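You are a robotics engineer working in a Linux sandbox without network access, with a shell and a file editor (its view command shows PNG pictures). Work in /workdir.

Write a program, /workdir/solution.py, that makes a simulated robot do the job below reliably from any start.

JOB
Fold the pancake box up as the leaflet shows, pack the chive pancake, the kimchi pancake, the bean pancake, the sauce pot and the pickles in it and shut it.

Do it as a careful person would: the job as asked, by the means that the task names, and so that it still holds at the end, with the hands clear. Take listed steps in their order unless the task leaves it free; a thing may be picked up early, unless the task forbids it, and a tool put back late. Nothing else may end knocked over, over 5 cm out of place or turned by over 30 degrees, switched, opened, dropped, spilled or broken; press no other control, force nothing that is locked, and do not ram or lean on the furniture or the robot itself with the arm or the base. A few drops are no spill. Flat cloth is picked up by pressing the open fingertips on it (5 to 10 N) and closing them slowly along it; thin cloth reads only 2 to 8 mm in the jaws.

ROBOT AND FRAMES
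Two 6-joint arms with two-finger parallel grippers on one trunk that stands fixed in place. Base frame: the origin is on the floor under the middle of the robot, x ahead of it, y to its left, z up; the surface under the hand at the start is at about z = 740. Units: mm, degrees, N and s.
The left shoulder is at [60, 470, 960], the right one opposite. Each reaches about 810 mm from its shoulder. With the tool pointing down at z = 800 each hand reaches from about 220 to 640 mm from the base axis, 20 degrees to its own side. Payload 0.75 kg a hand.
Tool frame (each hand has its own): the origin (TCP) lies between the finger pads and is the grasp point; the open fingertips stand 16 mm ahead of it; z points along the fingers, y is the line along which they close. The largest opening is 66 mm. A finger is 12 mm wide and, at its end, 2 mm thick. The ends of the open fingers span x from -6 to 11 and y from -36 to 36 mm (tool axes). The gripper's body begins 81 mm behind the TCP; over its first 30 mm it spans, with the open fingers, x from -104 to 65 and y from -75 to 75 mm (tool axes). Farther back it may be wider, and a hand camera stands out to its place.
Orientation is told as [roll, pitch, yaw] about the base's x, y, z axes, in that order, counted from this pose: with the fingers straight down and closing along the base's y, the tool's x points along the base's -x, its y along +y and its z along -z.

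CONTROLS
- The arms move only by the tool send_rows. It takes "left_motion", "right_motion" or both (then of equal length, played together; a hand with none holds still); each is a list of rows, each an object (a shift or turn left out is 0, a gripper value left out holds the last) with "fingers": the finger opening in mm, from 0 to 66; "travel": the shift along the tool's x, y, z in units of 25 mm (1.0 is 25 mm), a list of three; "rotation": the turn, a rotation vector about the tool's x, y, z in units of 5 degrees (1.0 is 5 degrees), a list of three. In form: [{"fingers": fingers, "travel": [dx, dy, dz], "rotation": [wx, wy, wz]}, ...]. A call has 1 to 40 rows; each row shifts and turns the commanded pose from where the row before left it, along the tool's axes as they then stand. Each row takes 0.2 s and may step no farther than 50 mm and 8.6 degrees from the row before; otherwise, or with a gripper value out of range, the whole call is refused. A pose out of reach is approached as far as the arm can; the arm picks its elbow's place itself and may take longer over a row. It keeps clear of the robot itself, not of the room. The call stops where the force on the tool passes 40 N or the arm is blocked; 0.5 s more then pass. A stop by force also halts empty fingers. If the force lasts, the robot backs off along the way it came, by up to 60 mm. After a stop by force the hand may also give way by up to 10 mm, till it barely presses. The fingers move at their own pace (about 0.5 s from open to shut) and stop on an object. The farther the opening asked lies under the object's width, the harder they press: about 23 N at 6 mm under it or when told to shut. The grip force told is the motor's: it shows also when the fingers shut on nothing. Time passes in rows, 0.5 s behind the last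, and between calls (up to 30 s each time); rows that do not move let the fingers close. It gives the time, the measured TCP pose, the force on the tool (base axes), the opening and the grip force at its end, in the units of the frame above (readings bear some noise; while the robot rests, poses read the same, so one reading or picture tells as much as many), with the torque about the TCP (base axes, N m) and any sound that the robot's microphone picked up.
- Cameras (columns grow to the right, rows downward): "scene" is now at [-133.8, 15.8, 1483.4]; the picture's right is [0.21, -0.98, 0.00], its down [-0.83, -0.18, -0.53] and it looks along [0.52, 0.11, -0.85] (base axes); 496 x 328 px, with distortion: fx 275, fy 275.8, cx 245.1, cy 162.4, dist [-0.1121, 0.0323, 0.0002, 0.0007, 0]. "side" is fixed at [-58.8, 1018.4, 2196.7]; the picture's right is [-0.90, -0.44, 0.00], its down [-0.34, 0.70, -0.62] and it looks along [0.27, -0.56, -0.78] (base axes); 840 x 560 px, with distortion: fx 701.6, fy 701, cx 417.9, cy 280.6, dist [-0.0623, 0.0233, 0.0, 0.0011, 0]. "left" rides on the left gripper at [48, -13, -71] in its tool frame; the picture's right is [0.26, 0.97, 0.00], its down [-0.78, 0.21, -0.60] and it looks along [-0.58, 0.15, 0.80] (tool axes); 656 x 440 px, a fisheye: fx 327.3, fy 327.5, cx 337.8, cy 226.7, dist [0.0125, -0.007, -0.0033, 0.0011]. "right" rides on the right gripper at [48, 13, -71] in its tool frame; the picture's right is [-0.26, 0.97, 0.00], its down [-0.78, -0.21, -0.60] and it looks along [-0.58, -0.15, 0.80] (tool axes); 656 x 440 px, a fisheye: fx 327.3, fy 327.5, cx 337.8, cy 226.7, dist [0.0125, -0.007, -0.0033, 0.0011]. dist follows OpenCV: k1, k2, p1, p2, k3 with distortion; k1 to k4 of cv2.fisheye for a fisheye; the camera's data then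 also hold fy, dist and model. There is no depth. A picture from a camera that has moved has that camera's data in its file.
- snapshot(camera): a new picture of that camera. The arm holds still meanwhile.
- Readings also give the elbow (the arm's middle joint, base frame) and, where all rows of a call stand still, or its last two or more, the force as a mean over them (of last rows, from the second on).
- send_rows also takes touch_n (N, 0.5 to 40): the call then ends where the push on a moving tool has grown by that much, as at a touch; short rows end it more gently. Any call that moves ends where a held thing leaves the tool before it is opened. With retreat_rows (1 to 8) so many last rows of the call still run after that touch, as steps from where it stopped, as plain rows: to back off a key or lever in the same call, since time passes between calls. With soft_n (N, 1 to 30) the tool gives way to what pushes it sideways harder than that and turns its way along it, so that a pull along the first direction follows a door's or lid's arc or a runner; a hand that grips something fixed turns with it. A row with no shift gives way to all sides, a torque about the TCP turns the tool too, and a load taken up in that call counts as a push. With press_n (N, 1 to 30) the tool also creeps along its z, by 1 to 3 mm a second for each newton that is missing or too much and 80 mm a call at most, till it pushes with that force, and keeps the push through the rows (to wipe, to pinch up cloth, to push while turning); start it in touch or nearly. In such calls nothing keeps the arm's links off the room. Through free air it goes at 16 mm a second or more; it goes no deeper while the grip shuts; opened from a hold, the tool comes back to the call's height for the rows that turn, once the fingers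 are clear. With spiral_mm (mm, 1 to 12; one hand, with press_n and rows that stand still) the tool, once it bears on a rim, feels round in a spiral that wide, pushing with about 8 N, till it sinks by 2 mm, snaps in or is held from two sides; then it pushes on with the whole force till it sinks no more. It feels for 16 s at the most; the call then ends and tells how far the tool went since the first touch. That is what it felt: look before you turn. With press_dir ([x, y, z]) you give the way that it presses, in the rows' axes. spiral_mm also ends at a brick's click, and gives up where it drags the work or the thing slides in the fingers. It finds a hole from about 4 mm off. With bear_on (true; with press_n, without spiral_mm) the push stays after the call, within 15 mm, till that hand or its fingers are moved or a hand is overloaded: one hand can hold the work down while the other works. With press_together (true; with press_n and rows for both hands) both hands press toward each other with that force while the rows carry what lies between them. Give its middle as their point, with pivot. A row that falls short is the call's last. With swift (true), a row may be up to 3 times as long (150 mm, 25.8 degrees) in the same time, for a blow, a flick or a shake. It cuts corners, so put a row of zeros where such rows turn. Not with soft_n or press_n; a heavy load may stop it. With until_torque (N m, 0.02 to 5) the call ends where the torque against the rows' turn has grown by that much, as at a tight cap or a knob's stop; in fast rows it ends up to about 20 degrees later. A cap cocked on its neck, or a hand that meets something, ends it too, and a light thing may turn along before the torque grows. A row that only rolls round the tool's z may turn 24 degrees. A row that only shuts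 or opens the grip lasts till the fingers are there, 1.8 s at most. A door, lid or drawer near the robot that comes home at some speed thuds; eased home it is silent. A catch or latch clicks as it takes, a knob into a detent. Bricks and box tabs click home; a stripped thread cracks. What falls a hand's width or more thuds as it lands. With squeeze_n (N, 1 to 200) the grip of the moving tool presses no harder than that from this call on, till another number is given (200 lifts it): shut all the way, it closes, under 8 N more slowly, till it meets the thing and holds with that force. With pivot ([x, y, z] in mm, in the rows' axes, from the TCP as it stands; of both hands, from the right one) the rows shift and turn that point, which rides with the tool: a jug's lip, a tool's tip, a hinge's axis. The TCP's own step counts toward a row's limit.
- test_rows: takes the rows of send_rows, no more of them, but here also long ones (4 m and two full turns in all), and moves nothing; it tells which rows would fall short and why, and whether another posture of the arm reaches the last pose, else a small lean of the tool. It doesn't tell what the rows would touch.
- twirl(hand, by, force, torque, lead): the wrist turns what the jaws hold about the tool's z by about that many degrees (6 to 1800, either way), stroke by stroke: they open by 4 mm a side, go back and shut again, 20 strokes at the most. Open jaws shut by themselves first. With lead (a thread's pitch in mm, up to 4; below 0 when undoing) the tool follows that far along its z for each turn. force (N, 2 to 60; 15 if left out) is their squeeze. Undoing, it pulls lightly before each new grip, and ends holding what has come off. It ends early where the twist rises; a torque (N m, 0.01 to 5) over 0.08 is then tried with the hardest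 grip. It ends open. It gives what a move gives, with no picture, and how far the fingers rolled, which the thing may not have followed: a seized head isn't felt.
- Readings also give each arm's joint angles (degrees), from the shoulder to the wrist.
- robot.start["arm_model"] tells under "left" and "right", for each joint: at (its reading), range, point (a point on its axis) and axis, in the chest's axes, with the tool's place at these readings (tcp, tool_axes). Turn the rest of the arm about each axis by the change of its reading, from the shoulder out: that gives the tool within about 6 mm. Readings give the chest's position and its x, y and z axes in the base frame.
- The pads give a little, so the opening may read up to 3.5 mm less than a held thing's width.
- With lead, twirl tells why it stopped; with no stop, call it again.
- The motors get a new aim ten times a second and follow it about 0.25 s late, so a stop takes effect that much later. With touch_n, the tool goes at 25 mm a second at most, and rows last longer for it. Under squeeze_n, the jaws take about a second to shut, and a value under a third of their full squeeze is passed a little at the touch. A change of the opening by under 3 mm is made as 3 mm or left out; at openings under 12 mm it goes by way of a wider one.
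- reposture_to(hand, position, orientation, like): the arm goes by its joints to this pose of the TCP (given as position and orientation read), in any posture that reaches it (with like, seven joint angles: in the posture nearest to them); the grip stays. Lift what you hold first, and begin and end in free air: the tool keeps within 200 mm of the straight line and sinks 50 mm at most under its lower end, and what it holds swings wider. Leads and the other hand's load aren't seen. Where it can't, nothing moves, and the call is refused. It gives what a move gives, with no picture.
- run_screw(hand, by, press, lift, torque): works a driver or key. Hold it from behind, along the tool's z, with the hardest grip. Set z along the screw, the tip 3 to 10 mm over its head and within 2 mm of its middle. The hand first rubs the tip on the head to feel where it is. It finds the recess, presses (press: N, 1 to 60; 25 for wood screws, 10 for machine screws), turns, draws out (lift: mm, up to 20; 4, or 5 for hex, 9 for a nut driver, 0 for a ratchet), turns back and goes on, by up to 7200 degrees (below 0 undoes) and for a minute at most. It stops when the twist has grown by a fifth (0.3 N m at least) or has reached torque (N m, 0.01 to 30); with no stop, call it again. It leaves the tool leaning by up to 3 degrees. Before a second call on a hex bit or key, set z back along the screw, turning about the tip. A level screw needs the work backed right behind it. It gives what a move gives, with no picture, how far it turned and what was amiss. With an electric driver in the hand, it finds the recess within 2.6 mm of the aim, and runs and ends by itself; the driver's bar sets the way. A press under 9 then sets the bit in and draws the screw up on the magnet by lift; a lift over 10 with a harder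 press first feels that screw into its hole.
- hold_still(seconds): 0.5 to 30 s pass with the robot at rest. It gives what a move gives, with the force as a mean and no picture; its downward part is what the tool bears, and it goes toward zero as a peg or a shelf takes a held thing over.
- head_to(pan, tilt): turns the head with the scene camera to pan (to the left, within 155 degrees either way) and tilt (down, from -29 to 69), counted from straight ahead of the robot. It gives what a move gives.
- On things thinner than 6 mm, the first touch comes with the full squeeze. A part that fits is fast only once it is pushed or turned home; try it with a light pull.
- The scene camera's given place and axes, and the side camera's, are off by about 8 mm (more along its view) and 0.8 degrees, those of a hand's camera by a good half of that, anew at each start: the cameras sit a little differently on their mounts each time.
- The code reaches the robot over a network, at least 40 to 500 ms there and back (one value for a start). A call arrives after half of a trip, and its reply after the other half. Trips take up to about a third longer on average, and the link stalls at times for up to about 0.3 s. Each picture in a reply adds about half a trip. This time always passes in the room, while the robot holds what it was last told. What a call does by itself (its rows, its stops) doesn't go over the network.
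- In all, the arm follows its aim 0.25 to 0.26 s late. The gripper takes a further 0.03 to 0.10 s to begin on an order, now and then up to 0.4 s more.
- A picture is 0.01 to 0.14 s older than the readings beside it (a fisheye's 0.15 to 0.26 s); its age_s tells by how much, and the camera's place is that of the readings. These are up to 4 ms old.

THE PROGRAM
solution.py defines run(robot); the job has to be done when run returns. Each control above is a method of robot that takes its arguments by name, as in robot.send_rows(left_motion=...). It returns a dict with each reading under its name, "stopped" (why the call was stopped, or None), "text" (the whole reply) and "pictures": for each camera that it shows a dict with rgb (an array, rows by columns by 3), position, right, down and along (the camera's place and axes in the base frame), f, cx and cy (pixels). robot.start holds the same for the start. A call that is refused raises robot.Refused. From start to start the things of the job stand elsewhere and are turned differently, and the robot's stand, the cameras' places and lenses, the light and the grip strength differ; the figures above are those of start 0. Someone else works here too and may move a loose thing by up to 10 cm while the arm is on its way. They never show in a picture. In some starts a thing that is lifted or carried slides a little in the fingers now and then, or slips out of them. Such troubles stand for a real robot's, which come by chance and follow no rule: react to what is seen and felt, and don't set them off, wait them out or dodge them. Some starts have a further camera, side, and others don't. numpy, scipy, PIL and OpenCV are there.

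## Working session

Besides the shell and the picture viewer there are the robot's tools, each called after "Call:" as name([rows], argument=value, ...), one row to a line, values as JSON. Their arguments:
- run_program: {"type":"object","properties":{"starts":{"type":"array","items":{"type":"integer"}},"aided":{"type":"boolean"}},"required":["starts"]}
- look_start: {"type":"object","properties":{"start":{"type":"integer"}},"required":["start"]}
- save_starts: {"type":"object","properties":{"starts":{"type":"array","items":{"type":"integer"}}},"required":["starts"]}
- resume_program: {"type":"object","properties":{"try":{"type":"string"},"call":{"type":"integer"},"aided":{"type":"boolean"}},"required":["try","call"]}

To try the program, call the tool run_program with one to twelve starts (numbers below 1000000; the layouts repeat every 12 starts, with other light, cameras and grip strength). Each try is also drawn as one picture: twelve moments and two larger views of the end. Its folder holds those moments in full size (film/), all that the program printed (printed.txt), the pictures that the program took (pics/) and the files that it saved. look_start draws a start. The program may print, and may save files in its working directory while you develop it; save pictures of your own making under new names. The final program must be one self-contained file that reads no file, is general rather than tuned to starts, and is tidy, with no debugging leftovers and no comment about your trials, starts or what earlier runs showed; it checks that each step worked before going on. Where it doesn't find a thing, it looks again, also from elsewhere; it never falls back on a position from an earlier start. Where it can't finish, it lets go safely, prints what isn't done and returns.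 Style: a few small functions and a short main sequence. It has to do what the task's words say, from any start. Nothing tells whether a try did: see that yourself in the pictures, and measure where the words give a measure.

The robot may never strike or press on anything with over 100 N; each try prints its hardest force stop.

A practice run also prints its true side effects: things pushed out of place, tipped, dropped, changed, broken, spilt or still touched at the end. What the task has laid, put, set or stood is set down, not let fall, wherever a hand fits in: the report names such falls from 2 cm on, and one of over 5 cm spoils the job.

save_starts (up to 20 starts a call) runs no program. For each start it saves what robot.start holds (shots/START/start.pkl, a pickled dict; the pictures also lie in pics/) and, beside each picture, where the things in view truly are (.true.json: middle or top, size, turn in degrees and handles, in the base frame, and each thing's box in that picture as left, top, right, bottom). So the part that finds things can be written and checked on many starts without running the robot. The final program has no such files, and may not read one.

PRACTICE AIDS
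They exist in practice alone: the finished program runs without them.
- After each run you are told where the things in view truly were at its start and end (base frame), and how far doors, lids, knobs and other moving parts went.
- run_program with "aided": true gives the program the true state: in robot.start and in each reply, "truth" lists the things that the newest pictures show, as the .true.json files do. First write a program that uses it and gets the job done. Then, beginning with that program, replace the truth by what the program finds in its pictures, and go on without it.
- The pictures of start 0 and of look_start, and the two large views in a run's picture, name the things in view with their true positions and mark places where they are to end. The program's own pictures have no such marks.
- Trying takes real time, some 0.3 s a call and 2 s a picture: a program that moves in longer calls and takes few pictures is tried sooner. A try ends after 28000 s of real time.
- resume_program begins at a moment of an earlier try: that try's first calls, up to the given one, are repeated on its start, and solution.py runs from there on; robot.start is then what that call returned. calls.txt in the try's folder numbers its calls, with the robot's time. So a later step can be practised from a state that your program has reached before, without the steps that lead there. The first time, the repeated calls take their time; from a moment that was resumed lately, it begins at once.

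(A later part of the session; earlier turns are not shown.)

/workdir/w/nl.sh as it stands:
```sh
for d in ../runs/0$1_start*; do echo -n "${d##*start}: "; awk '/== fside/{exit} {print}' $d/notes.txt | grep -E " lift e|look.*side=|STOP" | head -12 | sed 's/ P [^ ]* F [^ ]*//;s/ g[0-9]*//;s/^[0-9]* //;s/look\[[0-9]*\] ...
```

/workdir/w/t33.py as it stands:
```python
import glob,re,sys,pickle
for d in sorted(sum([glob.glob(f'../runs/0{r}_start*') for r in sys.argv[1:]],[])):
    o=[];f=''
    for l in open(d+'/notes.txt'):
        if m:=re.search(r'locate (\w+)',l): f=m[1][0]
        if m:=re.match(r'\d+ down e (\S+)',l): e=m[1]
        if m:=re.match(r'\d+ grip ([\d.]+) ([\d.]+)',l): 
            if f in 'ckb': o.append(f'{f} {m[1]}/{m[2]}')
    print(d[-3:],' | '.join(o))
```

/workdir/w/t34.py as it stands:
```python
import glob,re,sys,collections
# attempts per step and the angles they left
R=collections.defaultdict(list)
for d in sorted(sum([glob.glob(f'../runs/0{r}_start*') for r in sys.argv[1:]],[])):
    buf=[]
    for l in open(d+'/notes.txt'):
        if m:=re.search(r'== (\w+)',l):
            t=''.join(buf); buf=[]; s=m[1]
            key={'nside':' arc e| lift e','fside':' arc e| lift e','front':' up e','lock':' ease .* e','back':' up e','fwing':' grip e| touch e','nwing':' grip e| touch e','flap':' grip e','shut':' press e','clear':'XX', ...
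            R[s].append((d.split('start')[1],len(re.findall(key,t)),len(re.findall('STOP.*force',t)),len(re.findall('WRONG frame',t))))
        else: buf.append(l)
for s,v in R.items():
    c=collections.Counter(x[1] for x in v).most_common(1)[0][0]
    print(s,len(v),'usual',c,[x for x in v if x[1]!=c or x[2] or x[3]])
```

Call:
run_program(starts=[180,181,182,183,184,185,186,187,188,189,190,191], aided=true)

```text
start 180: the program ran to its end; ended at 1628 s after 634 calls; force stops 0; side effects: none; picture: runs/072_start180/film.png
truly, at the start (base frame, mm): pancake box middle [394.0, 90.0, 741.0], turned 166.0 degrees; chive pancake middle [299.0, 345.0, 748.0], turned -34.0 degrees; pancake box inside top [394.0, 88.0, 743.0], turned 166.0 degrees; kimchi pancake middle [505.0, 437.0, 748.0], turned 110.0 degrees; bean pancake middle [571.0, 309.0, 748.0], turned 143.0 degrees; sauce pot middle [379.0, -353.0, 752.0], turned -25.0 degrees; pickles middle [524.0, -291.0, 752.0], turned -49.0 degrees; pancake box lid middle [337.0, -140.0, 741.0], turned to 0.0 degrees (shut 90.0, open 0.0); pancake box back wall middle [365.0, -28.0, 741.0], turned to -0.0 degrees (shut 90.0, open 0.0); pancake box right lid wing middle [224.0, -115.0, 741.0], turned to 0.0 degrees (shut 90.0, open 0.0); pancake box left lid wing middle [448.0, -171.0, 741.0], turned to 0.0 degrees (shut 90.0, open 0.0); pancake box right back ear middle [243.0, 3.0, 741.0], turned to 0.0 degrees (shut 90.0, open 0.0); pancake box front wall middle [424.0, 207.0, 741.0], turned to -0.0 degrees (shut 90.0, open 0.0); pancake box right front ear middle [302.0, 239.0, 741.0], turned to -0.0 degrees (shut 90.0, open 0.0); pancake box wall top middle [430.0, 233.0, 741.0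], turned to -0.0 degrees (shut 90.0, open 0.0); pancake box lid flap middle [310.0, -247.0, 741.0], turned to 0.0 degrees (shut 90.0, open 0.0)
truly, at the end (base frame, mm): pancake box middle [404.0, -12.0, 741.0], turned 179.0 degrees; chive pancake middle [447.0, 13.0, 751.0], turned -91.0 degrees; pancake box inside top [404.0, -14.0, 743.0], turned 179.0 degrees; kimchi pancake middle [356.0, 19.0, 751.0], turned 90.0 degrees; bean pancake middle [401.0, -65.0, 751.0], turned 68.0 degrees; sauce pot middle [463.0, -67.0, 755.0], turned 4.0 degrees; pickles middle [346.0, -65.0, 755.0], turned 60.0 degrees
truly, parts that move: pancake box lid turns from 90 (shut) to 0 (open) degrees: 0 at the start, 0 to 93.3 on the way, 93.3 at the end; pancake box back wall turns from 90 (shut) to 0 (open) degrees: -0 at the start, -0 to 90.5 on the way, 87.4 at the end; pancake box right lid wing turns from 90 (shut) to 0 (open) degrees: 0 at the start, -0.2 to 164.8 on the way, 96.5 at the end; pancake box left lid wing turns from 90 (shut) to 0 (open) degrees: 0 at the start, 0 to 161.5 on the way, 94.9 at the end; pancake box right back ear turns from 90 (shut) to 0 (open) degrees: 0 at the start, -52.5 to 163.4 on the way, 89.4 at the end; pancake box front wall turns from 90 (shut) to 0 (open) degrees: -0 at the start, -0 to 90 on the way, 89.4 at the end; pancake box right front ear turns from 90 (shut) to 0 (open) degrees: -0 at the start, -52.6 to 141 on the way, 89.6 at the end; pancake box wall top turns from 90 (shut) to 0 (open) degrees: -0 at the start, -0 to 97.6 on the way, 90.4 at the end

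start 181: the program ran to its end; ended at 1555 s after 628 calls; force stops 0; side effects: none; picture: runs/072_start181/film.png
truly, at the start (base frame, mm): pancake box middle [412.0, 68.0, 741.0], turned 172.0 degrees; chive pancake middle [338.0, 377.0, 748.0], turned -147.0 degrees; pancake box inside top [412.0, 67.0, 743.0], turned 172.0 degrees; kimchi pancake middle [484.0, 424.0, 748.0], turned 104.0 degrees; bean pancake middle [608.0, 409.0, 748.0], turned -103.0 degrees; sauce pot middle [339.0, -385.0, 752.0], turned 118.0 degrees; pickles middle [462.0, -364.0, 752.0], turned -18.0 degrees; pancake box inner wall middle [437.0, 242.0, 741.0], turned to 0.0 degrees (shut 90.0, open 0.0); pancake box wall top middle [433.0, 215.0, 741.0], turned to -0.0 degrees (shut 90.0, open 0.0); pancake box right front ear middle [305.0, 208.0, 741.0], turned to -0.0 degrees (shut 90.0, open 0.0); pancake box front wall middle [429.0, 188.0, 741.0], turned to -0.0 degrees (shut 90.0, open 0.0); pancake box right back ear middle [270.0, -32.0, 741.0], turned to 0.0 degrees (shut 90.0, open 0.0); pancake box back wall middle [394.0, -51.0, 741.0], turned to -0.0 degrees (shut 90.0, open 0.0); pancake box right lid wing middle [262.0, -152.0, 741.0], turned to 0.0 degrees (shut 90.0, open 0.0); pancake box right side middle [287.0, 87.0, 741.0], turned to 0.0 degrees (shut 90.0, open 0.0); pancake box lid middle [377.0, -165.0, 741.0], turned to 0.0 degrees (shut 90.0, open 0.0)
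truly, at the end (base frame, mm): pancake box middle [399.0, 2.0, 741.0], turned -179.0 degrees; chive pancake middle [443.0, 30.0, 751.0], turned 92.0 degrees; pancake box inside top [399.0, 1.0, 743.0], turned -179.0 degrees; kimchi pancake middle [353.0, 28.0, 751.0], turned 92.0 degrees; bean pancake middle [400.0, -51.0, 751.0], turned 177.0 degrees; sauce pot middle [457.0, -50.0, 755.0], turned 149.0 degrees; pickles middle [341.0, -53.0, 755.0], turned 97.0 degrees
truly, parts that move: pancake box inner wall turns from 90 (shut) to 0 (open) degrees: 0 at the start, 0 to 109.2 on the way, 88.8 at the end; pancake box wall top turns from 90 (shut) to 0 (open) degrees: -0 at the start, -0 to 97.8 on the way, 90.3 at the end; pancake box right front ear turns from 90 (shut) to 0 (open) degrees: -0 at the start, -56.6 to 144.5 on the way, 89.6 at the end; pancake box front wall turns from 90 (shut) to 0 (open) degrees: -0 at the start, -0 to 90.6 on the way, 89.4 at the end; pancake box right back ear turns from 90 (shut) to 0 (open) degrees: 0 at the start, -56.5 to 162.3 on the way, 89.4 at the end; pancake box back wall turns from 90 (shut) to 0 (open) degrees: -0 at the start, -0 to 90.5 on the way, 87.4 at the end; pancake box right lid wing turns from 90 (shut) to 0 (open) degrees: 0 at the start, 0 to 170.6 on the way, 91.3 at the end; pancake box right side turns from 90 (shut) to 0 (open) degrees: 0 at the start, 0 to 154.1 on the way, 89.3 at the end

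start 182: the program ran to its end; ended at 1472 s after 611 calls; force stops 0; side effects: none; picture: runs/072_start182/film.png
truly, at the start (base frame, mm): pancake box middle [401.0, 91.0, 741.0], turned 151.0 degrees; chive pancake middle [344.0, 363.0, 748.0], turned 100.0 degrees; pancake box inside top [400.0, 89.0, 743.0], turned 151.0 degrees; kimchi pancake middle [463.0, 398.0, 748.0], turned 125.0 degrees; bean pancake middle [577.0, 325.0, 748.0], turned 36.0 degrees; sauce pot middle [457.0, -280.0, 752.0], turned -26.0 degrees; pickles middle [509.0, -423.0, 752.0], turned -104.0 degrees; pancake box right front ear middle [351.0, 259.0, 741.0], turned to -0.0 degrees (shut 90.0, open 0.0); pancake box inner wall middle [486.0, 244.0, 741.0], turned to 0.0 degrees (shut 90.0, open 0.0); pancake box wall top middle [473.0, 220.0, 741.0], turned to -0.0 degrees (shut 90.0, open 0.0); pancake box lid middle [286.0, -116.0, 741.0], turned to 0.0 degrees (shut 90.0, open 0.0); pancake box front wall middle [460.0, 196.0, 741.0], turned to -0.0 degrees (shut 90.0, open 0.0); pancake box back wall middle [342.0, -15.0, 741.0], turned to -0.0 degrees (shut 90.0, open 0.0); pancake box right lid wing middle [183.0, -62.0, 741.0], turned to 0.0 degrees (shut 90.0, open 0.0); pancake box lid flap middle [232.0, -212.0, 741.0], turned to 0.0 degrees (shut 90.0, open 0.0); pancake box left lid wing middle [386.0, -175.0, 741.0], turned to 0.0 degrees (shut 90.0, open 0.0)
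truly, at the end (base frame, mm): pancake box middle [401.0, -5.0, 741.0], turned -178.0 degrees; chive pancake middle [445.0, 23.0, 751.0], turned 93.0 degrees; pancake box inside top [402.0, -7.0, 743.0], turned -178.0 degrees; kimchi pancake middle [357.0, 21.0, 751.0], turned 93.0 degrees; bean pancake middle [403.0, -61.0, 751.0], turned -43.0 degrees; sauce pot middle [464.0, -55.0, 755.0], turned -5.0 degrees; pickles middle [349.0, -63.0, 755.0], turned 17.0 degrees
truly, parts that move: pancake box right front ear turns from 90 (shut) to 0 (open) degrees: -0 at the start, -58.3 to 138.9 on the way, 89.6 at the end; pancake box inner wall turns from 90 (shut) to 0 (open) degrees: 0 at the start, 0 to 109.2 on the way, 87.4 at the end; pancake box wall top turns from 90 (shut) to 0 (open) degrees: -0 at the start, -0 to 98.4 on the way, 91.7 at the end; pancake box lid turns from 90 (shut) to 0 (open) degrees: 0 at the start, 0 to 92.8 on the way, 92.8 at the end; pancake box front wall turns from 90 (shut) to 0 (open) degrees: -0 at the start, -0 to 90.5 on the way, 89.4 at the end; pancake box back wall turns from 90 (shut) to 0 (open) degrees: -0 at the start, -0 to 90.5 on the way, 87.4 at the end; pancake box right lid wing turns from 90 (shut) to 0 (open) degrees: 0 at the start, 0 to 167 on the way, 87.9 at the end; pancake box lid flap turns from 90 (shut) to 0 (open) degrees: 0 at the start, -5.4 to 113 on the way, 86.8 at the end

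start 183: the program ran to its end; ended at 1504 s after 667 calls; force stops 0; side effects: none; picture: runs/072_start183/film.png
truly, at the start (base frame, mm): pancake box middle [418.0, 6.0, 741.0], turned 163.0 degrees; chive pancake middle [301.0, 305.0, 748.0], turned 146.0 degrees; pancake box inside top [418.0, 5.0, 743.0], turned 163.0 degrees; kimchi pancake middle [561.0, 276.0, 748.0], turned -29.0 degrees; bean pancake middle [443.0, 357.0, 748.0], turned -170.0 degrees; sauce pot middle [567.0, -487.0, 752.0], turned -56.0 degrees; pickles middle [318.0, -473.0, 752.0], turned 46.0 degrees; pancake box back wall middle [383.0, -109.0, 741.0], turned to -0.0 degrees (shut 90.0, open 0.0); pancake box right back ear middle [263.0, -71.0, 741.0], turned to 0.0 degrees (shut 90.0, open 0.0); pancake box lid middle [349.0, -219.0, 741.0], turned to 0.0 degrees (shut 90.0, open 0.0); pancake box right lid wing middle [237.0, -188.0, 741.0], turned to 0.0 degrees (shut 90.0, open 0.0); pancake box right front ear middle [335.0, 161.0, 741.0], turned to -0.0 degrees (shut 90.0, open 0.0); pancake box right side middle [298.0, 44.0, 741.0], turned to 0.0 degrees (shut 90.0, open 0.0); pancake box wall top middle [462.0, 148.0, 741.0], turned to -0.0 degrees (shut 90.0, open 0.0); pancake box inner wall middle [470.0, 174.0, 741.0], turned to 0.0 degrees (shut 90.0, open 0.0); pancake box front wall middle [454.0, 122.0, 741.0], turned to -0.0 degrees (shut 90.0, open 0.0)
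truly, at the end (base frame, mm): pancake box middle [387.0, -9.0, 741.0], turned -180.0 degrees; chive pancake middle [430.0, 20.0, 751.0], turned 90.0 degrees; pancake box inside top [387.0, -11.0, 743.0], turned -180.0 degrees; kimchi pancake middle [342.0, 18.0, 751.0], turned -89.0 degrees; bean pancake middle [387.0, -62.0, 751.0], turned 120.0 degrees; sauce pot middle [442.0, -66.0, 755.0], turned -6.0 degrees; pickles middle [328.0, -64.0, 755.0], turned 177.0 degrees
truly, parts that move: pancake box back wall turns from 90 (shut) to 0 (open) degrees: -0 at the start, -0 to 90.5 on the way, 87.4 at the end; pancake box right back ear turns from 90 (shut) to 0 (open) degrees: 0 at the start, -59.7 to 162.9 on the way, 89.4 at the end; pancake box lid turns from 90 (shut) to 0 (open) degrees: 0 at the start, 0 to 92.8 on the way, 92.8 at the end; pancake box right lid wing turns from 90 (shut) to 0 (open) degrees: 0 at the start, 0 to 164.2 on the way, 93.7 at the end; pancake box right front ear turns from 90 (shut) to 0 (open) degrees: -0 at the start, -59.7 to 142 on the way, 89.6 at the end; pancake box right side turns from 90 (shut) to 0 (open) degrees: 0 at the start, 0 to 155 on the way, 89.3 at the end; pancake box wall top turns from 90 (shut) to 0 (open) degrees: -0 at the start, -0 to 97.8 on the way, 91.1 at the end; pancake box inner wall turns from 90 (shut) to 0 (open) degrees: 0 at the start, 0 to 109.3 on the way, 88.1 at the end

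start 184: the program ran to its end; ended at 1444 s after 627 calls; force stops 0; side effects: none; picture: runs/072_start184/film.png
truly, at the start (base frame, mm): pancake box middle [432.0, 58.0, 741.0], turned 158.0 degrees; chive pancake middle [303.0, 391.0, 748.0], turned -132.0 degrees; pancake box inside top [432.0, 57.0, 743.0], turned 158.0 degrees; kimchi pancake middle [638.0, 428.0, 748.0], turned 130.0 degrees; bean pancake middle [585.0, 309.0, 748.0], turned 130.0 degrees; sauce pot middle [565.0, -389.0, 752.0], turned -25.0 degrees; pickles middle [435.0, -371.0, 752.0], turned -60.0 degrees; pancake box right front ear middle [361.0, 218.0, 741.0], turned to -0.0 degrees (shut 90.0, open 0.0); pancake box wall top middle [488.0, 196.0, 741.0], turned to -0.0 degrees (shut 90.0, open 0.0); pancake box inner wall middle [498.0, 221.0, 741.0], turned to 0.0 degrees (shut 90.0, open 0.0); pancake box front wall middle [477.0, 170.0, 741.0], turned to -0.0 degrees (shut 90.0, open 0.0); pancake box right lid wing middle [236.0, -121.0, 741.0], turned to 0.0 degrees (shut 90.0, open 0.0); pancake box right back ear middle [271.0, -7.0, 741.0], turned to 0.0 degrees (shut 90.0, open 0.0); pancake box right side middle [316.0, 105.0, 741.0], turned to 0.0 degrees (shut 90.0, open 0.0); pancake box lid middle [345.0, -161.0, 741.0], turned to 0.0 degrees (shut 90.0, open 0.0); pancake box back wall middle [388.0, -54.0, 741.0], turned to -0.0 degrees (shut 90.0, open 0.0)
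truly, at the end (base frame, mm): pancake box middle [391.0, -6.0, 741.0], turned 179.0 degrees; chive pancake middle [436.0, 19.0, 751.0], turned 89.0 degrees; pancake box inside top [391.0, -8.0, 743.0], turned 179.0 degrees; kimchi pancake middle [347.0, 20.0, 751.0], turned 89.0 degrees; bean pancake middle [391.0, -59.0, 751.0], turned 59.0 degrees; sauce pot middle [449.0, -59.0, 755.0], turned 13.0 degrees; pickles middle [333.0, -59.0, 755.0], turned 59.0 degrees
truly, parts that move: pancake box right front ear turns from 90 (shut) to 0 (open) degrees: -0 at the start, -62.7 to 146.4 on the way, 89.6 at the end; pancake box wall top turns from 90 (shut) to 0 (open) degrees: -0 at the start, -0 to 97.9 on the way, 92.1 at the end; pancake box inner wall turns from 90 (shut) to 0 (open) degrees: 0 at the start, 0 to 109.4 on the way, 87.1 at the end; pancake box front wall turns from 90 (shut) to 0 (open) degrees: -0 at the start, -0 to 90.6 on the way, 89.4 at the end; pancake box right lid wing turns from 90 (shut) to 0 (open) degrees: 0 at the start, -0.1 to 163.9 on the way, 95 at the end; pancake box right back ear turns from 90 (shut) to 0 (open) degrees: 0 at the start, -62.7 to 158.5 on the way, 89.4 at the end; pancake box right side turns from 90 (shut) to 0 (open) degrees: 0 at the start, 0 to 155.9 on the way, 89.5 at the end; pancake box lid turns from 90 (shut) to 0 (open) degrees: 0 at the start, 0 to 92.8 on the way, 92.8 at the end

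start 185: the program ran to its end; ended at 1550 s after 623 calls; force stops 0; side effects: none; picture: runs/072_start185/film.png
truly, at the start (base frame, mm): pancake box middle [456.0, 66.0, 741.0], turned 172.0 degrees; chive pancake middle [299.0, 294.0, 748.0], turned -92.0 degrees; pancake box inside top [456.0, 64.0, 743.0], turned 172.0 degrees; kimchi pancake middle [375.0, 423.0, 748.0], turned 53.0 degrees; bean pancake middle [636.0, 299.0, 748.0], turned -131.0 degrees; sauce pot middle [422.0, -376.0, 752.0], turned -51.0 degrees; pickles middle [496.0, -473.0, 752.0], turned -131.0 degrees; pancake box right front ear middle [350.0, 205.0, 741.0], turned to -0.0 degrees (shut 90.0, open 0.0); pancake box right side middle [332.0, 84.0, 741.0], turned to 0.0 degrees (shut 90.0, open 0.0); pancake box front wall middle [474.0, 185.0, 741.0], turned to -0.0 degrees (shut 90.0, open 0.0); pancake box wall top middle [478.0, 212.0, 741.0], turned to -0.0 degrees (shut 90.0, open 0.0); pancake box right back ear middle [314.0, -35.0, 741.0], turned to 0.0 degrees (shut 90.0, open 0.0); pancake box right lid wing middle [306.0, -154.0, 741.0], turned to 0.0 degrees (shut 90.0, open 0.0); pancake box inner wall middle [482.0, 239.0, 741.0], turned to 0.0 degrees (shut 90.0, open 0.0); pancake box back wall middle [438.0, -54.0, 741.0], turned to -0.0 degrees (shut 90.0, open 0.0); pancake box lid middle [421.0, -168.0, 741.0], turned to 0.0 degrees (shut 90.0, open 0.0)
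truly, at the end (base frame, mm): pancake box middle [393.0, -9.0, 741.0], turned 177.0 degrees; chive pancake middle [440.0, 14.0, 751.0], turned -94.0 degrees; pancake box inside top [393.0, -10.0, 743.0], turned 177.0 degrees; kimchi pancake middle [351.0, 21.0, 751.0], turned -94.0 degrees; bean pancake middle [389.0, -64.0, 751.0], turned 156.0 degrees; sauce pot middle [448.0, -67.0, 755.0], turned -14.0 degrees; pickles middle [332.0, -61.0, 755.0], turned -3.0 degrees
truly, parts that move: pancake box right front ear turns from 90 (shut) to 0 (open) degrees: -0 at the start, -67.3 to 138.3 on the way, 89.6 at the end; pancake box right side turns from 90 (shut) to 0 (open) degrees: 0 at the start, 0 to 157.4 on the way, 89.4 at the end; pancake box front wall turns from 90 (shut) to 0 (open) degrees: -0 at the start, -0 to 90 on the way, 89.4 at the end; pancake box wall top turns from 90 (shut) to 0 (open) degrees: -0 at the start, -0 to 97.8 on the way, 91.2 at the end; pancake box right back ear turns from 90 (shut) to 0 (open) degrees: 0 at the start, -67.3 to 162.5 on the way, 89.4 at the end; pancake box right lid wing turns from 90 (shut) to 0 (open) degrees: 0 at the start, 0 to 161.4 on the way, 93.9 at the end; pancake box inner wall turns from 90 (shut) to 0 (open) degrees: 0 at the start, 0 to 109.2 on the way, 88 at the end; pancake box back wall turns from 90 (shut) to 0 (open) degrees: -0 at the start, -0 to 90.5 on the way, 87.5 at the end

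start 186: the program ran to its end; ended at 1449 s after 617 calls; force stops 0; side effects: none; picture: runs/072_start186/film.png
truly, at the start (base frame, mm): pancake box middle [439.0, -37.0, 741.0], turned -179.0 degrees; chive pancake middle [373.0, 353.0, 748.0], turned 89.0 degrees; pancake box inside top [439.0, -39.0, 743.0], turned -179.0 degrees; kimchi pancake middle [587.0, 312.0, 748.0], turned -93.0 degrees; bean pancake middle [402.0, 227.0, 748.0], turned 66.0 degrees; sauce pot middle [362.0, -502.0, 752.0], turned -61.0 degrees; pickles middle [431.0, -602.0, 752.0], turned -143.0 degrees; pancake box right front ear middle [311.0, 84.0, 741.0], turned to -0.0 degrees (shut 90.0, open 0.0); pancake box right back ear middle [315.0, -159.0, 741.0], turned to 0.0 degrees (shut 90.0, open 0.0); pancake box right side middle [313.0, -39.0, 741.0], turned to 0.0 degrees (shut 90.0, open 0.0); pancake box right lid wing middle [326.0, -278.0, 741.0], turned to 0.0 degrees (shut 90.0, open 0.0); pancake box back wall middle [440.0, -158.0, 741.0], turned to -0.0 degrees (shut 90.0, open 0.0); pancake box front wall middle [437.0, 84.0, 741.0], turned to -0.0 degrees (shut 90.0, open 0.0); pancake box wall top middle [437.0, 111.0, 741.0], turned to -0.0 degrees (shut 90.0, open 0.0); pancake box inner wall middle [436.0, 138.0, 741.0], turned to 0.0 degrees (shut 90.0, open 0.0); pancake box lid middle [442.0, -273.0, 741.0], turned to 0.0 degrees (shut 90.0, open 0.0)
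truly, at the end (base frame, mm): pancake box middle [393.0, -6.0, 741.0], turned -178.0 degrees; chive pancake middle [439.0, 21.0, 751.0], turned 91.0 degrees; pancake box inside top [393.0, -8.0, 743.0], turned -178.0 degrees; kimchi pancake middle [346.0, 20.0, 751.0], turned -88.0 degrees; bean pancake middle [393.0, -60.0, 751.0], turned 12.0 degrees; sauce pot middle [451.0, -60.0, 755.0], turned -3.0 degrees; pickles middle [339.0, -63.0, 755.0], turned 9.0 degrees
truly, parts that move: pancake box right front ear turns from 90 (shut) to 0 (open) degrees: -0 at the start, -60.3 to 138.5 on the way, 89.6 at the end; pancake box right back ear turns from 90 (shut) to 0 (open) degrees: 0 at the start, -60.3 to 159 on the way, 89.4 at the end; pancake box right side turns from 90 (shut) to 0 (open) degrees: 0 at the start, 0 to 155.2 on the way, 89.3 at the end; pancake box right lid wing turns from 90 (shut) to 0 (open) degrees: 0 at the start, -0.3 to 165.3 on the way, 96.3 at the end; pancake box back wall turns from 90 (shut) to 0 (open) degrees: -0 at the start, -0 to 90.5 on the way, 87.5 at the end; pancake box front wall turns from 90 (shut) to 0 (open) degrees: -0 at the start, -0 to 90 on the way, 89.4 at the end; pancake box wall top turns from 90 (shut) to 0 (open) degrees: -0 at the start, -0 to 97.5 on the way, 91.2 at the end; pancake box inner wall turns from 90 (shut) to 0 (open) degrees: 0 at the start, 0 to 109.5 on the way, 87.9 at the end

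start 187: the program ran to its end; ended at 1511 s after 662 calls; force stops 0; side effects: none; picture: runs/072_start187/film.png
truly, at the start (base frame, mm): pancake box middle [477.0, -37.0, 741.0], turned 20.0 degrees; chive pancake middle [349.0, 373.0, 748.0], turned -29.0 degrees; pancake box inside top [476.0, -35.0, 743.0], turned 20.0 degrees; kimchi pancake middle [580.0, 500.0, 748.0], turned -153.0 degrees; bean pancake middle [636.0, 223.0, 748.0], turned -170.0 degrees; sauce pot middle [712.0, -292.0, 752.0], turned 151.0 degrees; pickles middle [528.0, -303.0, 752.0], turned 162.0 degrees; pancake box left side middle [359.0, -80.0, 741.0], turned to 0.0 degrees (shut 90.0, open 0.0); pancake box left front ear middle [401.0, -195.0, 741.0], turned to -0.0 degrees (shut 90.0, open 0.0); pancake box left back ear middle [317.0, 32.0, 741.0], turned to 0.0 degrees (shut 90.0, open 0.0); pancake box front wall middle [519.0, -150.0, 741.0], turned to -0.0 degrees (shut 90.0, open 0.0); pancake box lid flap middle [356.0, 289.0, 741.0], turned to 0.0 degrees (shut 90.0, open 0.0); pancake box wall top middle [528.0, -176.0, 741.0], turned to -0.0 degrees (shut 90.0, open 0.0); pancake box lid middle [395.0, 185.0, 741.0], turned to 0.0 degrees (shut 90.0, open 0.0); pancake box inner wall middle [537.0, -201.0, 741.0], turned to 0.0 degrees (shut 90.0, open 0.0); pancake box back wall middle [435.0, 77.0, 741.0], turned to -0.0 degrees (shut 90.0, open 0.0)
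truly, at the end (base frame, mm): pancake box middle [393.0, 3.0, 741.0], turned 2.0 degrees; chive pancake middle [439.0, 41.0, 751.0], turned 92.0 degrees; pancake box inside top [393.0, 4.0, 743.0], turned 2.0 degrees; kimchi pancake middle [347.0, 32.0, 751.0], turned 92.0 degrees; bean pancake middle [398.0, -52.0, 751.0], turned 119.0 degrees; sauce pot middle [454.0, -42.0, 755.0], turned -177.0 degrees; pickles middle [339.0, -53.0, 755.0], turned -86.0 degrees
truly, parts that move: pancake box left side turns from 90 (shut) to 0 (open) degrees: 0 at the start, 0 to 156.2 on the way, 90 at the end; pancake box left front ear turns from 90 (shut) to 0 (open) degrees: -0 at the start, -63.5 to 141.1 on the way, 89.6 at the end; pancake box left back ear turns from 90 (shut) to 0 (open) degrees: 0 at the start, -63.5 to 160.6 on the way, 89.4 at the end; pancake box front wall turns from 90 (shut) to 0 (open) degrees: -0 at the start, -0 to 90.6 on the way, 89.4 at the end; pancake box lid flap turns from 90 (shut) to 0 (open) degrees: 0 at the start, -5.9 to 113.8 on the way, 86.9 at the end; pancake box wall top turns from 90 (shut) to 0 (open) degrees: -0 at the start, -0 to 97.8 on the way, 91.4 at the end; pancake box lid turns from 90 (shut) to 0 (open) degrees: 0 at the start, 0 to 92.8 on the way, 92.8 at the end; pancake box inner wall turns from 90 (shut) to 0 (open) degrees: 0 at the start, 0 to 109.4 on the way, 87.7 at the end

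start 188: the program ran to its end; ended at 1436 s after 594 calls; force stops 0; side effects: none; picture: runs/072_start188/film.png
truly, at the start (base frame, mm): pancake box middle [432.0, 35.0, 741.0], turned 169.0 degrees; chive pancake middle [371.0, 399.0, 748.0], turned 118.0 degrees; pancake box inside top [432.0, 33.0, 743.0], turned 169.0 degrees; kimchi pancake middle [689.0, 287.0, 748.0], turned 85.0 degrees; bean pancake middle [307.0, 266.0, 748.0], turned 117.0 degrees; sauce pot middle [382.0, -555.0, 752.0], turned 65.0 degrees; pickles middle [558.0, -542.0, 752.0], turned -23.0 degrees; pancake box right back ear middle [286.0, -59.0, 741.0], turned to 0.0 degrees (shut 90.0, open 0.0); pancake box right lid wing middle [274.0, -178.0, 741.0], turned to 0.0 degrees (shut 90.0, open 0.0); pancake box right side middle [309.0, 59.0, 741.0], turned to 0.0 degrees (shut 90.0, open 0.0); pancake box back wall middle [410.0, -83.0, 741.0], turned to -0.0 degrees (shut 90.0, open 0.0); pancake box lid middle [388.0, -197.0, 741.0], turned to 0.0 degrees (shut 90.0, open 0.0); pancake box right front ear middle [332.0, 179.0, 741.0], turned to -0.0 degrees (shut 90.0, open 0.0); pancake box front wall middle [455.0, 154.0, 741.0], turned to -0.0 degrees (shut 90.0, open 0.0); pancake box wall top middle [460.0, 181.0, 741.0], turned to -0.0 degrees (shut 90.0, open 0.0); pancake box inner wall middle [465.0, 207.0, 741.0], turned to 0.0 degrees (shut 90.0, open 0.0)
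truly, at the end (base frame, mm): pancake box middle [390.0, -3.0, 741.0], turned -179.0 degrees; chive pancake middle [436.0, 22.0, 751.0], turned 92.0 degrees; pancake box inside top [391.0, -5.0, 743.0], turned -179.0 degrees; kimchi pancake middle [345.0, 24.0, 751.0], turned 92.0 degrees; bean pancake middle [393.0, -58.0, 751.0], turned 68.0 degrees; sauce pot middle [452.0, -55.0, 755.0], turned 127.0 degrees; pickles middle [335.0, -60.0, 755.0], turned 118.0 degrees
truly, parts that move: pancake box right back ear turns from 90 (shut) to 0 (open) degrees: 0 at the start, -61.1 to 167.2 on the way, 89.4 at the end; pancake box right lid wing turns from 90 (shut) to 0 (open) degrees: 0 at the start, 0 to 163.1 on the way, 94.7 at the end; pancake box right side turns from 90 (shut) to 0 (open) degrees: 0 at the start, 0 to 155.4 on the way, 89.3 at the end; pancake box back wall turns from 90 (shut) to 0 (open) degrees: -0 at the start, -0 to 90.5 on the way, 87.4 at the end; pancake box lid turns from 90 (shut) to 0 (open) degrees: 0 at the start, 0 to 92.8 on the way, 92.8 at the end; pancake box right front ear turns from 90 (shut) to 0 (open) degrees: -0 at the start, -61.1 to 145.7 on the way, 89.6 at the end; pancake box front wall turns from 90 (shut) to 0 (open) degrees: -0 at the start, -0 to 90 on the way, 89.4 at the end; pancake box wall top turns from 90 (shut) to 0 (open) degrees: -0 at the start, -0 to 97.8 on the way, 91 at the end

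start 189: the program ran to its end; ended at 1617 s after 638 calls; force stops 0; side effects: none; picture: runs/072_start189/film.png
truly, at the start (base frame, mm): pancake box middle [436.0, -33.0, 741.0], turned -178.0 degrees; chive pancake middle [446.0, 453.0, 748.0], turned 38.0 degrees; pancake box inside top [436.0, -35.0, 743.0], turned -178.0 degrees; kimchi pancake middle [381.0, 316.0, 748.0], turned -70.0 degrees; bean pancake middle [661.0, 312.0, 748.0], turned -113.0 degrees; sauce pot middle [382.0, -463.0, 752.0], turned 18.0 degrees; pickles middle [627.0, -411.0, 752.0], turned -41.0 degrees; pancake box right back ear middle [314.0, -157.0, 741.0], turned to 0.0 degrees (shut 90.0, open 0.0); pancake box back wall middle [440.0, -154.0, 741.0], turned to -0.0 degrees (shut 90.0, open 0.0); pancake box right lid wing middle [327.0, -276.0, 741.0], turned to 0.0 degrees (shut 90.0, open 0.0); pancake box lid middle [443.0, -269.0, 741.0], turned to 0.0 degrees (shut 90.0, open 0.0); pancake box right side middle [311.0, -36.0, 741.0], turned to 0.0 degrees (shut 90.0, open 0.0); pancake box left back ear middle [565.0, -150.0, 741.0], turned to 0.0 degrees (shut 90.0, open 0.0); pancake box left lid wing middle [559.0, -269.0, 741.0], turned to 0.0 degrees (shut 90.0, open 0.0); pancake box lid flap middle [446.0, -380.0, 741.0], turned to 0.0 degrees (shut 90.0, open 0.0); pancake box right front ear middle [308.0, 86.0, 741.0], turned to -0.0 degrees (shut 90.0, open 0.0)
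truly, at the end (base frame, mm): pancake box middle [393.0, -4.0, 741.0], turned -179.0 degrees; chive pancake middle [439.0, 23.0, 751.0], turned -89.0 degrees; pancake box inside top [393.0, -6.0, 743.0], turned -179.0 degrees; kimchi pancake middle [349.0, 20.0, 751.0], turned -89.0 degrees; bean pancake middle [395.0, -56.0, 751.0], turned 179.0 degrees; sauce pot middle [453.0, -55.0, 755.0], turned 67.0 degrees; pickles middle [336.0, -61.0, 755.0], turned 78.0 degrees
truly, parts that move: pancake box right back ear turns from 90 (shut) to 0 (open) degrees: 0 at the start, -61.8 to 162.1 on the way, 89.4 at the end; pancake box back wall turns from 90 (shut) to 0 (open) degrees: -0 at the start, -0 to 90.5 on the way, 87.4 at the end; pancake box right lid wing turns from 90 (shut) to 0 (open) degrees: 0 at the start, 0 to 162.9 on the way, 94 at the end; pancake box lid turns from 90 (shut) to 0 (open) degrees: 0 at the start, 0 to 92.8 on the way, 92.8 at the end; pancake box right side turns from 90 (shut) to 0 (open) degrees: 0 at the start, 0 to 155.6 on the way, 89.4 at the end; pancake box left back ear turns from 90 (shut) to 0 (open) degrees: 0 at the start, -66.2 to 171.6 on the way, 89.4 at the end; pancake box left lid wing turns from 90 (shut) to 0 (open) degrees: 0 at the start, 0 to 168.5 on the way, 98.4 at the end; pancake box lid flap turns from 90 (shut) to 0 (open) degrees: 0 at the start, -4.7 to 114.2 on the way, 86.8 at the end

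start 190: the program ran to its end; ended at 1457 s after 595 calls; force stops 0; side effects: none; picture: runs/072_start190/film.png
truly, at the start (base frame, mm): pancake box middle [453.0, -8.0, 741.0], turned 16.0 degrees; chive pancake middle [312.0, 405.0, 748.0], turned -102.0 degrees; pancake box inside top [452.0, -6.0, 743.0], turned 16.0 degrees; kimchi pancake middle [444.0, 515.0, 748.0], turned 45.0 degrees; bean pancake middle [661.0, 292.0, 748.0], turned -160.0 degrees; sauce pot middle [323.0, -331.0, 752.0], turned 71.0 degrees; pickles middle [537.0, -418.0, 752.0], turned 75.0 degrees; pancake box left front ear middle [365.0, -160.0, 741.0], turned to -0.0 degrees (shut 90.0, open 0.0); pancake box left side middle [332.0, -42.0, 741.0], turned to 0.0 degrees (shut 90.0, open 0.0); pancake box lid middle [389.0, 220.0, 741.0], turned to 0.0 degrees (shut 90.0, open 0.0); pancake box back wall middle [420.0, 109.0, 741.0], turned to -0.0 degrees (shut 90.0, open 0.0); pancake box right lid wing middle [499.0, 254.0, 741.0], turned to 0.0 degrees (shut 90.0, open 0.0); pancake box lid flap middle [359.0, 327.0, 741.0], turned to 0.0 degrees (shut 90.0, open 0.0); pancake box left lid wing middle [276.0, 192.0, 741.0], turned to 0.0 degrees (shut 90.0, open 0.0); pancake box front wall middle [485.0, -124.0, 741.0], turned to -0.0 degrees (shut 90.0, open 0.0); pancake box wall top middle [493.0, -150.0, 741.0], turned to -0.0 degrees (shut 90.0, open 0.0)
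truly, at the end (base frame, mm): pancake box middle [400.0, -3.0, 741.0], turned 1.0 degrees; chive pancake middle [445.0, 29.0, 751.0], turned -89.0 degrees; pancake box inside top [400.0, -1.0, 743.0], turned 1.0 degrees; kimchi pancake middle [354.0, 29.0, 751.0], turned -89.0 degrees; bean pancake middle [401.0, -53.0, 751.0], turned 131.0 degrees; sauce pot middle [459.0, -48.0, 755.0], turned 91.0 degrees; pickles middle [344.0, -50.0, 755.0], turned -165.0 degrees
truly, parts that move: pancake box left front ear turns from 90 (shut) to 0 (open) degrees: -0 at the start, -61.9 to 140.5 on the way, 89.6 at the end; pancake box left side turns from 90 (shut) to 0 (open) degrees: 0 at the start, 0 to 155.6 on the way, 89.3 at the end; pancake box lid turns from 90 (shut) to 0 (open) degrees: 0 at the start, 0 to 92.7 on the way, 92.7 at the end; pancake box back wall turns from 90 (shut) to 0 (open) degrees: -0 at the start, -0 to 90.7 on the way, 87.4 at the end; pancake box right lid wing turns from 90 (shut) to 0 (open) degrees: 0 at the start, -0.1 to 167.4 on the way, 98.4 at the end; pancake box lid flap turns from 90 (shut) to 0 (open) degrees: 0 at the start, -5.4 to 114.1 on the way, 86.9 at the end; pancake box left lid wing turns from 90 (shut) to 0 (open) degrees: 0 at the start, 0 to 161.1 on the way, 91.2 at the end; pancake box front wall turns from 90 (shut) to 0 (open) degrees: -0 at the start, -0 to 90 on the way, 89.4 at the end

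start 191: the program ran to its end; ended at 1605 s after 627 calls; force stops 0; side effects: none; picture: runs/072_start191/film.png
truly, at the start (base frame, mm): pancake box middle [420.0, 123.0, 741.0], turned 157.0 degrees; chive pancake middle [607.0, 339.0, 748.0], turned -64.0 degrees; pancake box inside top [419.0, 121.0, 743.0], turned 157.0 degrees; kimchi pancake middle [329.0, 409.0, 748.0], turned 156.0 degrees; bean pancake middle [408.0, 524.0, 748.0], turned 130.0 degrees; sauce pot middle [317.0, -290.0, 752.0], turned -12.0 degrees; pickles middle [446.0, -356.0, 752.0], turned -110.0 degrees; pancake box lid middle [329.0, -96.0, 741.0], turned to 0.0 degrees (shut 90.0, open 0.0); pancake box back wall middle [373.0, 11.0, 741.0], turned to -0.0 degrees (shut 90.0, open 0.0); pancake box left lid wing middle [435.0, -143.0, 741.0], turned to 0.0 degrees (shut 90.0, open 0.0); pancake box right lid wing middle [221.0, -54.0, 741.0], turned to 0.0 degrees (shut 90.0, open 0.0); pancake box lid flap middle [287.0, -198.0, 741.0], turned to 0.0 degrees (shut 90.0, open 0.0); pancake box left back ear middle [490.0, -36.0, 741.0], turned to 0.0 degrees (shut 90.0, open 0.0); pancake box right front ear middle [351.0, 284.0, 741.0], turned to -0.0 degrees (shut 90.0, open 0.0); pancake box right back ear middle [258.0, 60.0, 741.0], turned to 0.0 degrees (shut 90.0, open 0.0); pancake box inner wall middle [487.0, 284.0, 741.0], turned to 0.0 degrees (shut 90.0, open 0.0)
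truly, at the end (base frame, mm): pancake box middle [393.0, -6.0, 741.0], turned -180.0 degrees; chive pancake middle [438.0, 21.0, 751.0], turned -90.0 degrees; pancake box inside top [393.0, -7.0, 743.0], turned -180.0 degrees; kimchi pancake middle [349.0, 20.0, 751.0], turned 90.0 degrees; bean pancake middle [394.0, -61.0, 751.0], turned 29.0 degrees; sauce pot middle [452.0, -58.0, 755.0], turned 6.0 degrees; pickles middle [337.0, -62.0, 755.0], turned 0.0 degrees
truly, parts that move: pancake box lid turns from 90 (shut) to 0 (open) degrees: 0 at the start, 0 to 92.7 on the way, 92.7 at the end; pancake box back wall turns from 90 (shut) to 0 (open) degrees: -0 at the start, -0 to 90.5 on the way, 87.4 at the end; pancake box left lid wing turns from 90 (shut) to 0 (open) degrees: 0 at the start, -0.2 to 166 on the way, 97.5 at the end; pancake box right lid wing turns from 90 (shut) to 0 (open) degrees: 0 at the start, 0 to 164.4 on the way, 96.2 at the end; pancake box lid flap turns from 90 (shut) to 0 (open) degrees: 0 at the start, -6.5 to 114.6 on the way, 86.9 at the end; pancake box left back ear turns from 90 (shut) to 0 (open) degrees: 0 at the start, -66.9 to 171 on the way, 89.4 at the end; pancake box right front ear turns from 90 (shut) to 0 (open) degrees: -0 at the start, -64.5 to 142.9 on the way, 89.6 at the end; pancake box right back ear turns from 90 (shut) to 0 (open) degrees: 0 at the start, -64.5 to 161.5 on the way, 89.4 at the end
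```

```bash
cd /workdir/w && export OMP_NUM_THREADS=1; sh nl.sh 072 | cut -c1-200 | head -40; python3 t34.py 072 | cut -c1-220 | head -30; python3 t33.py 072 | cut -c1-200 | head -20
```

```text
*: awk: fatal: cannot open file `../runs/0072_start*/notes.txt' for reading: No such file or directory
```

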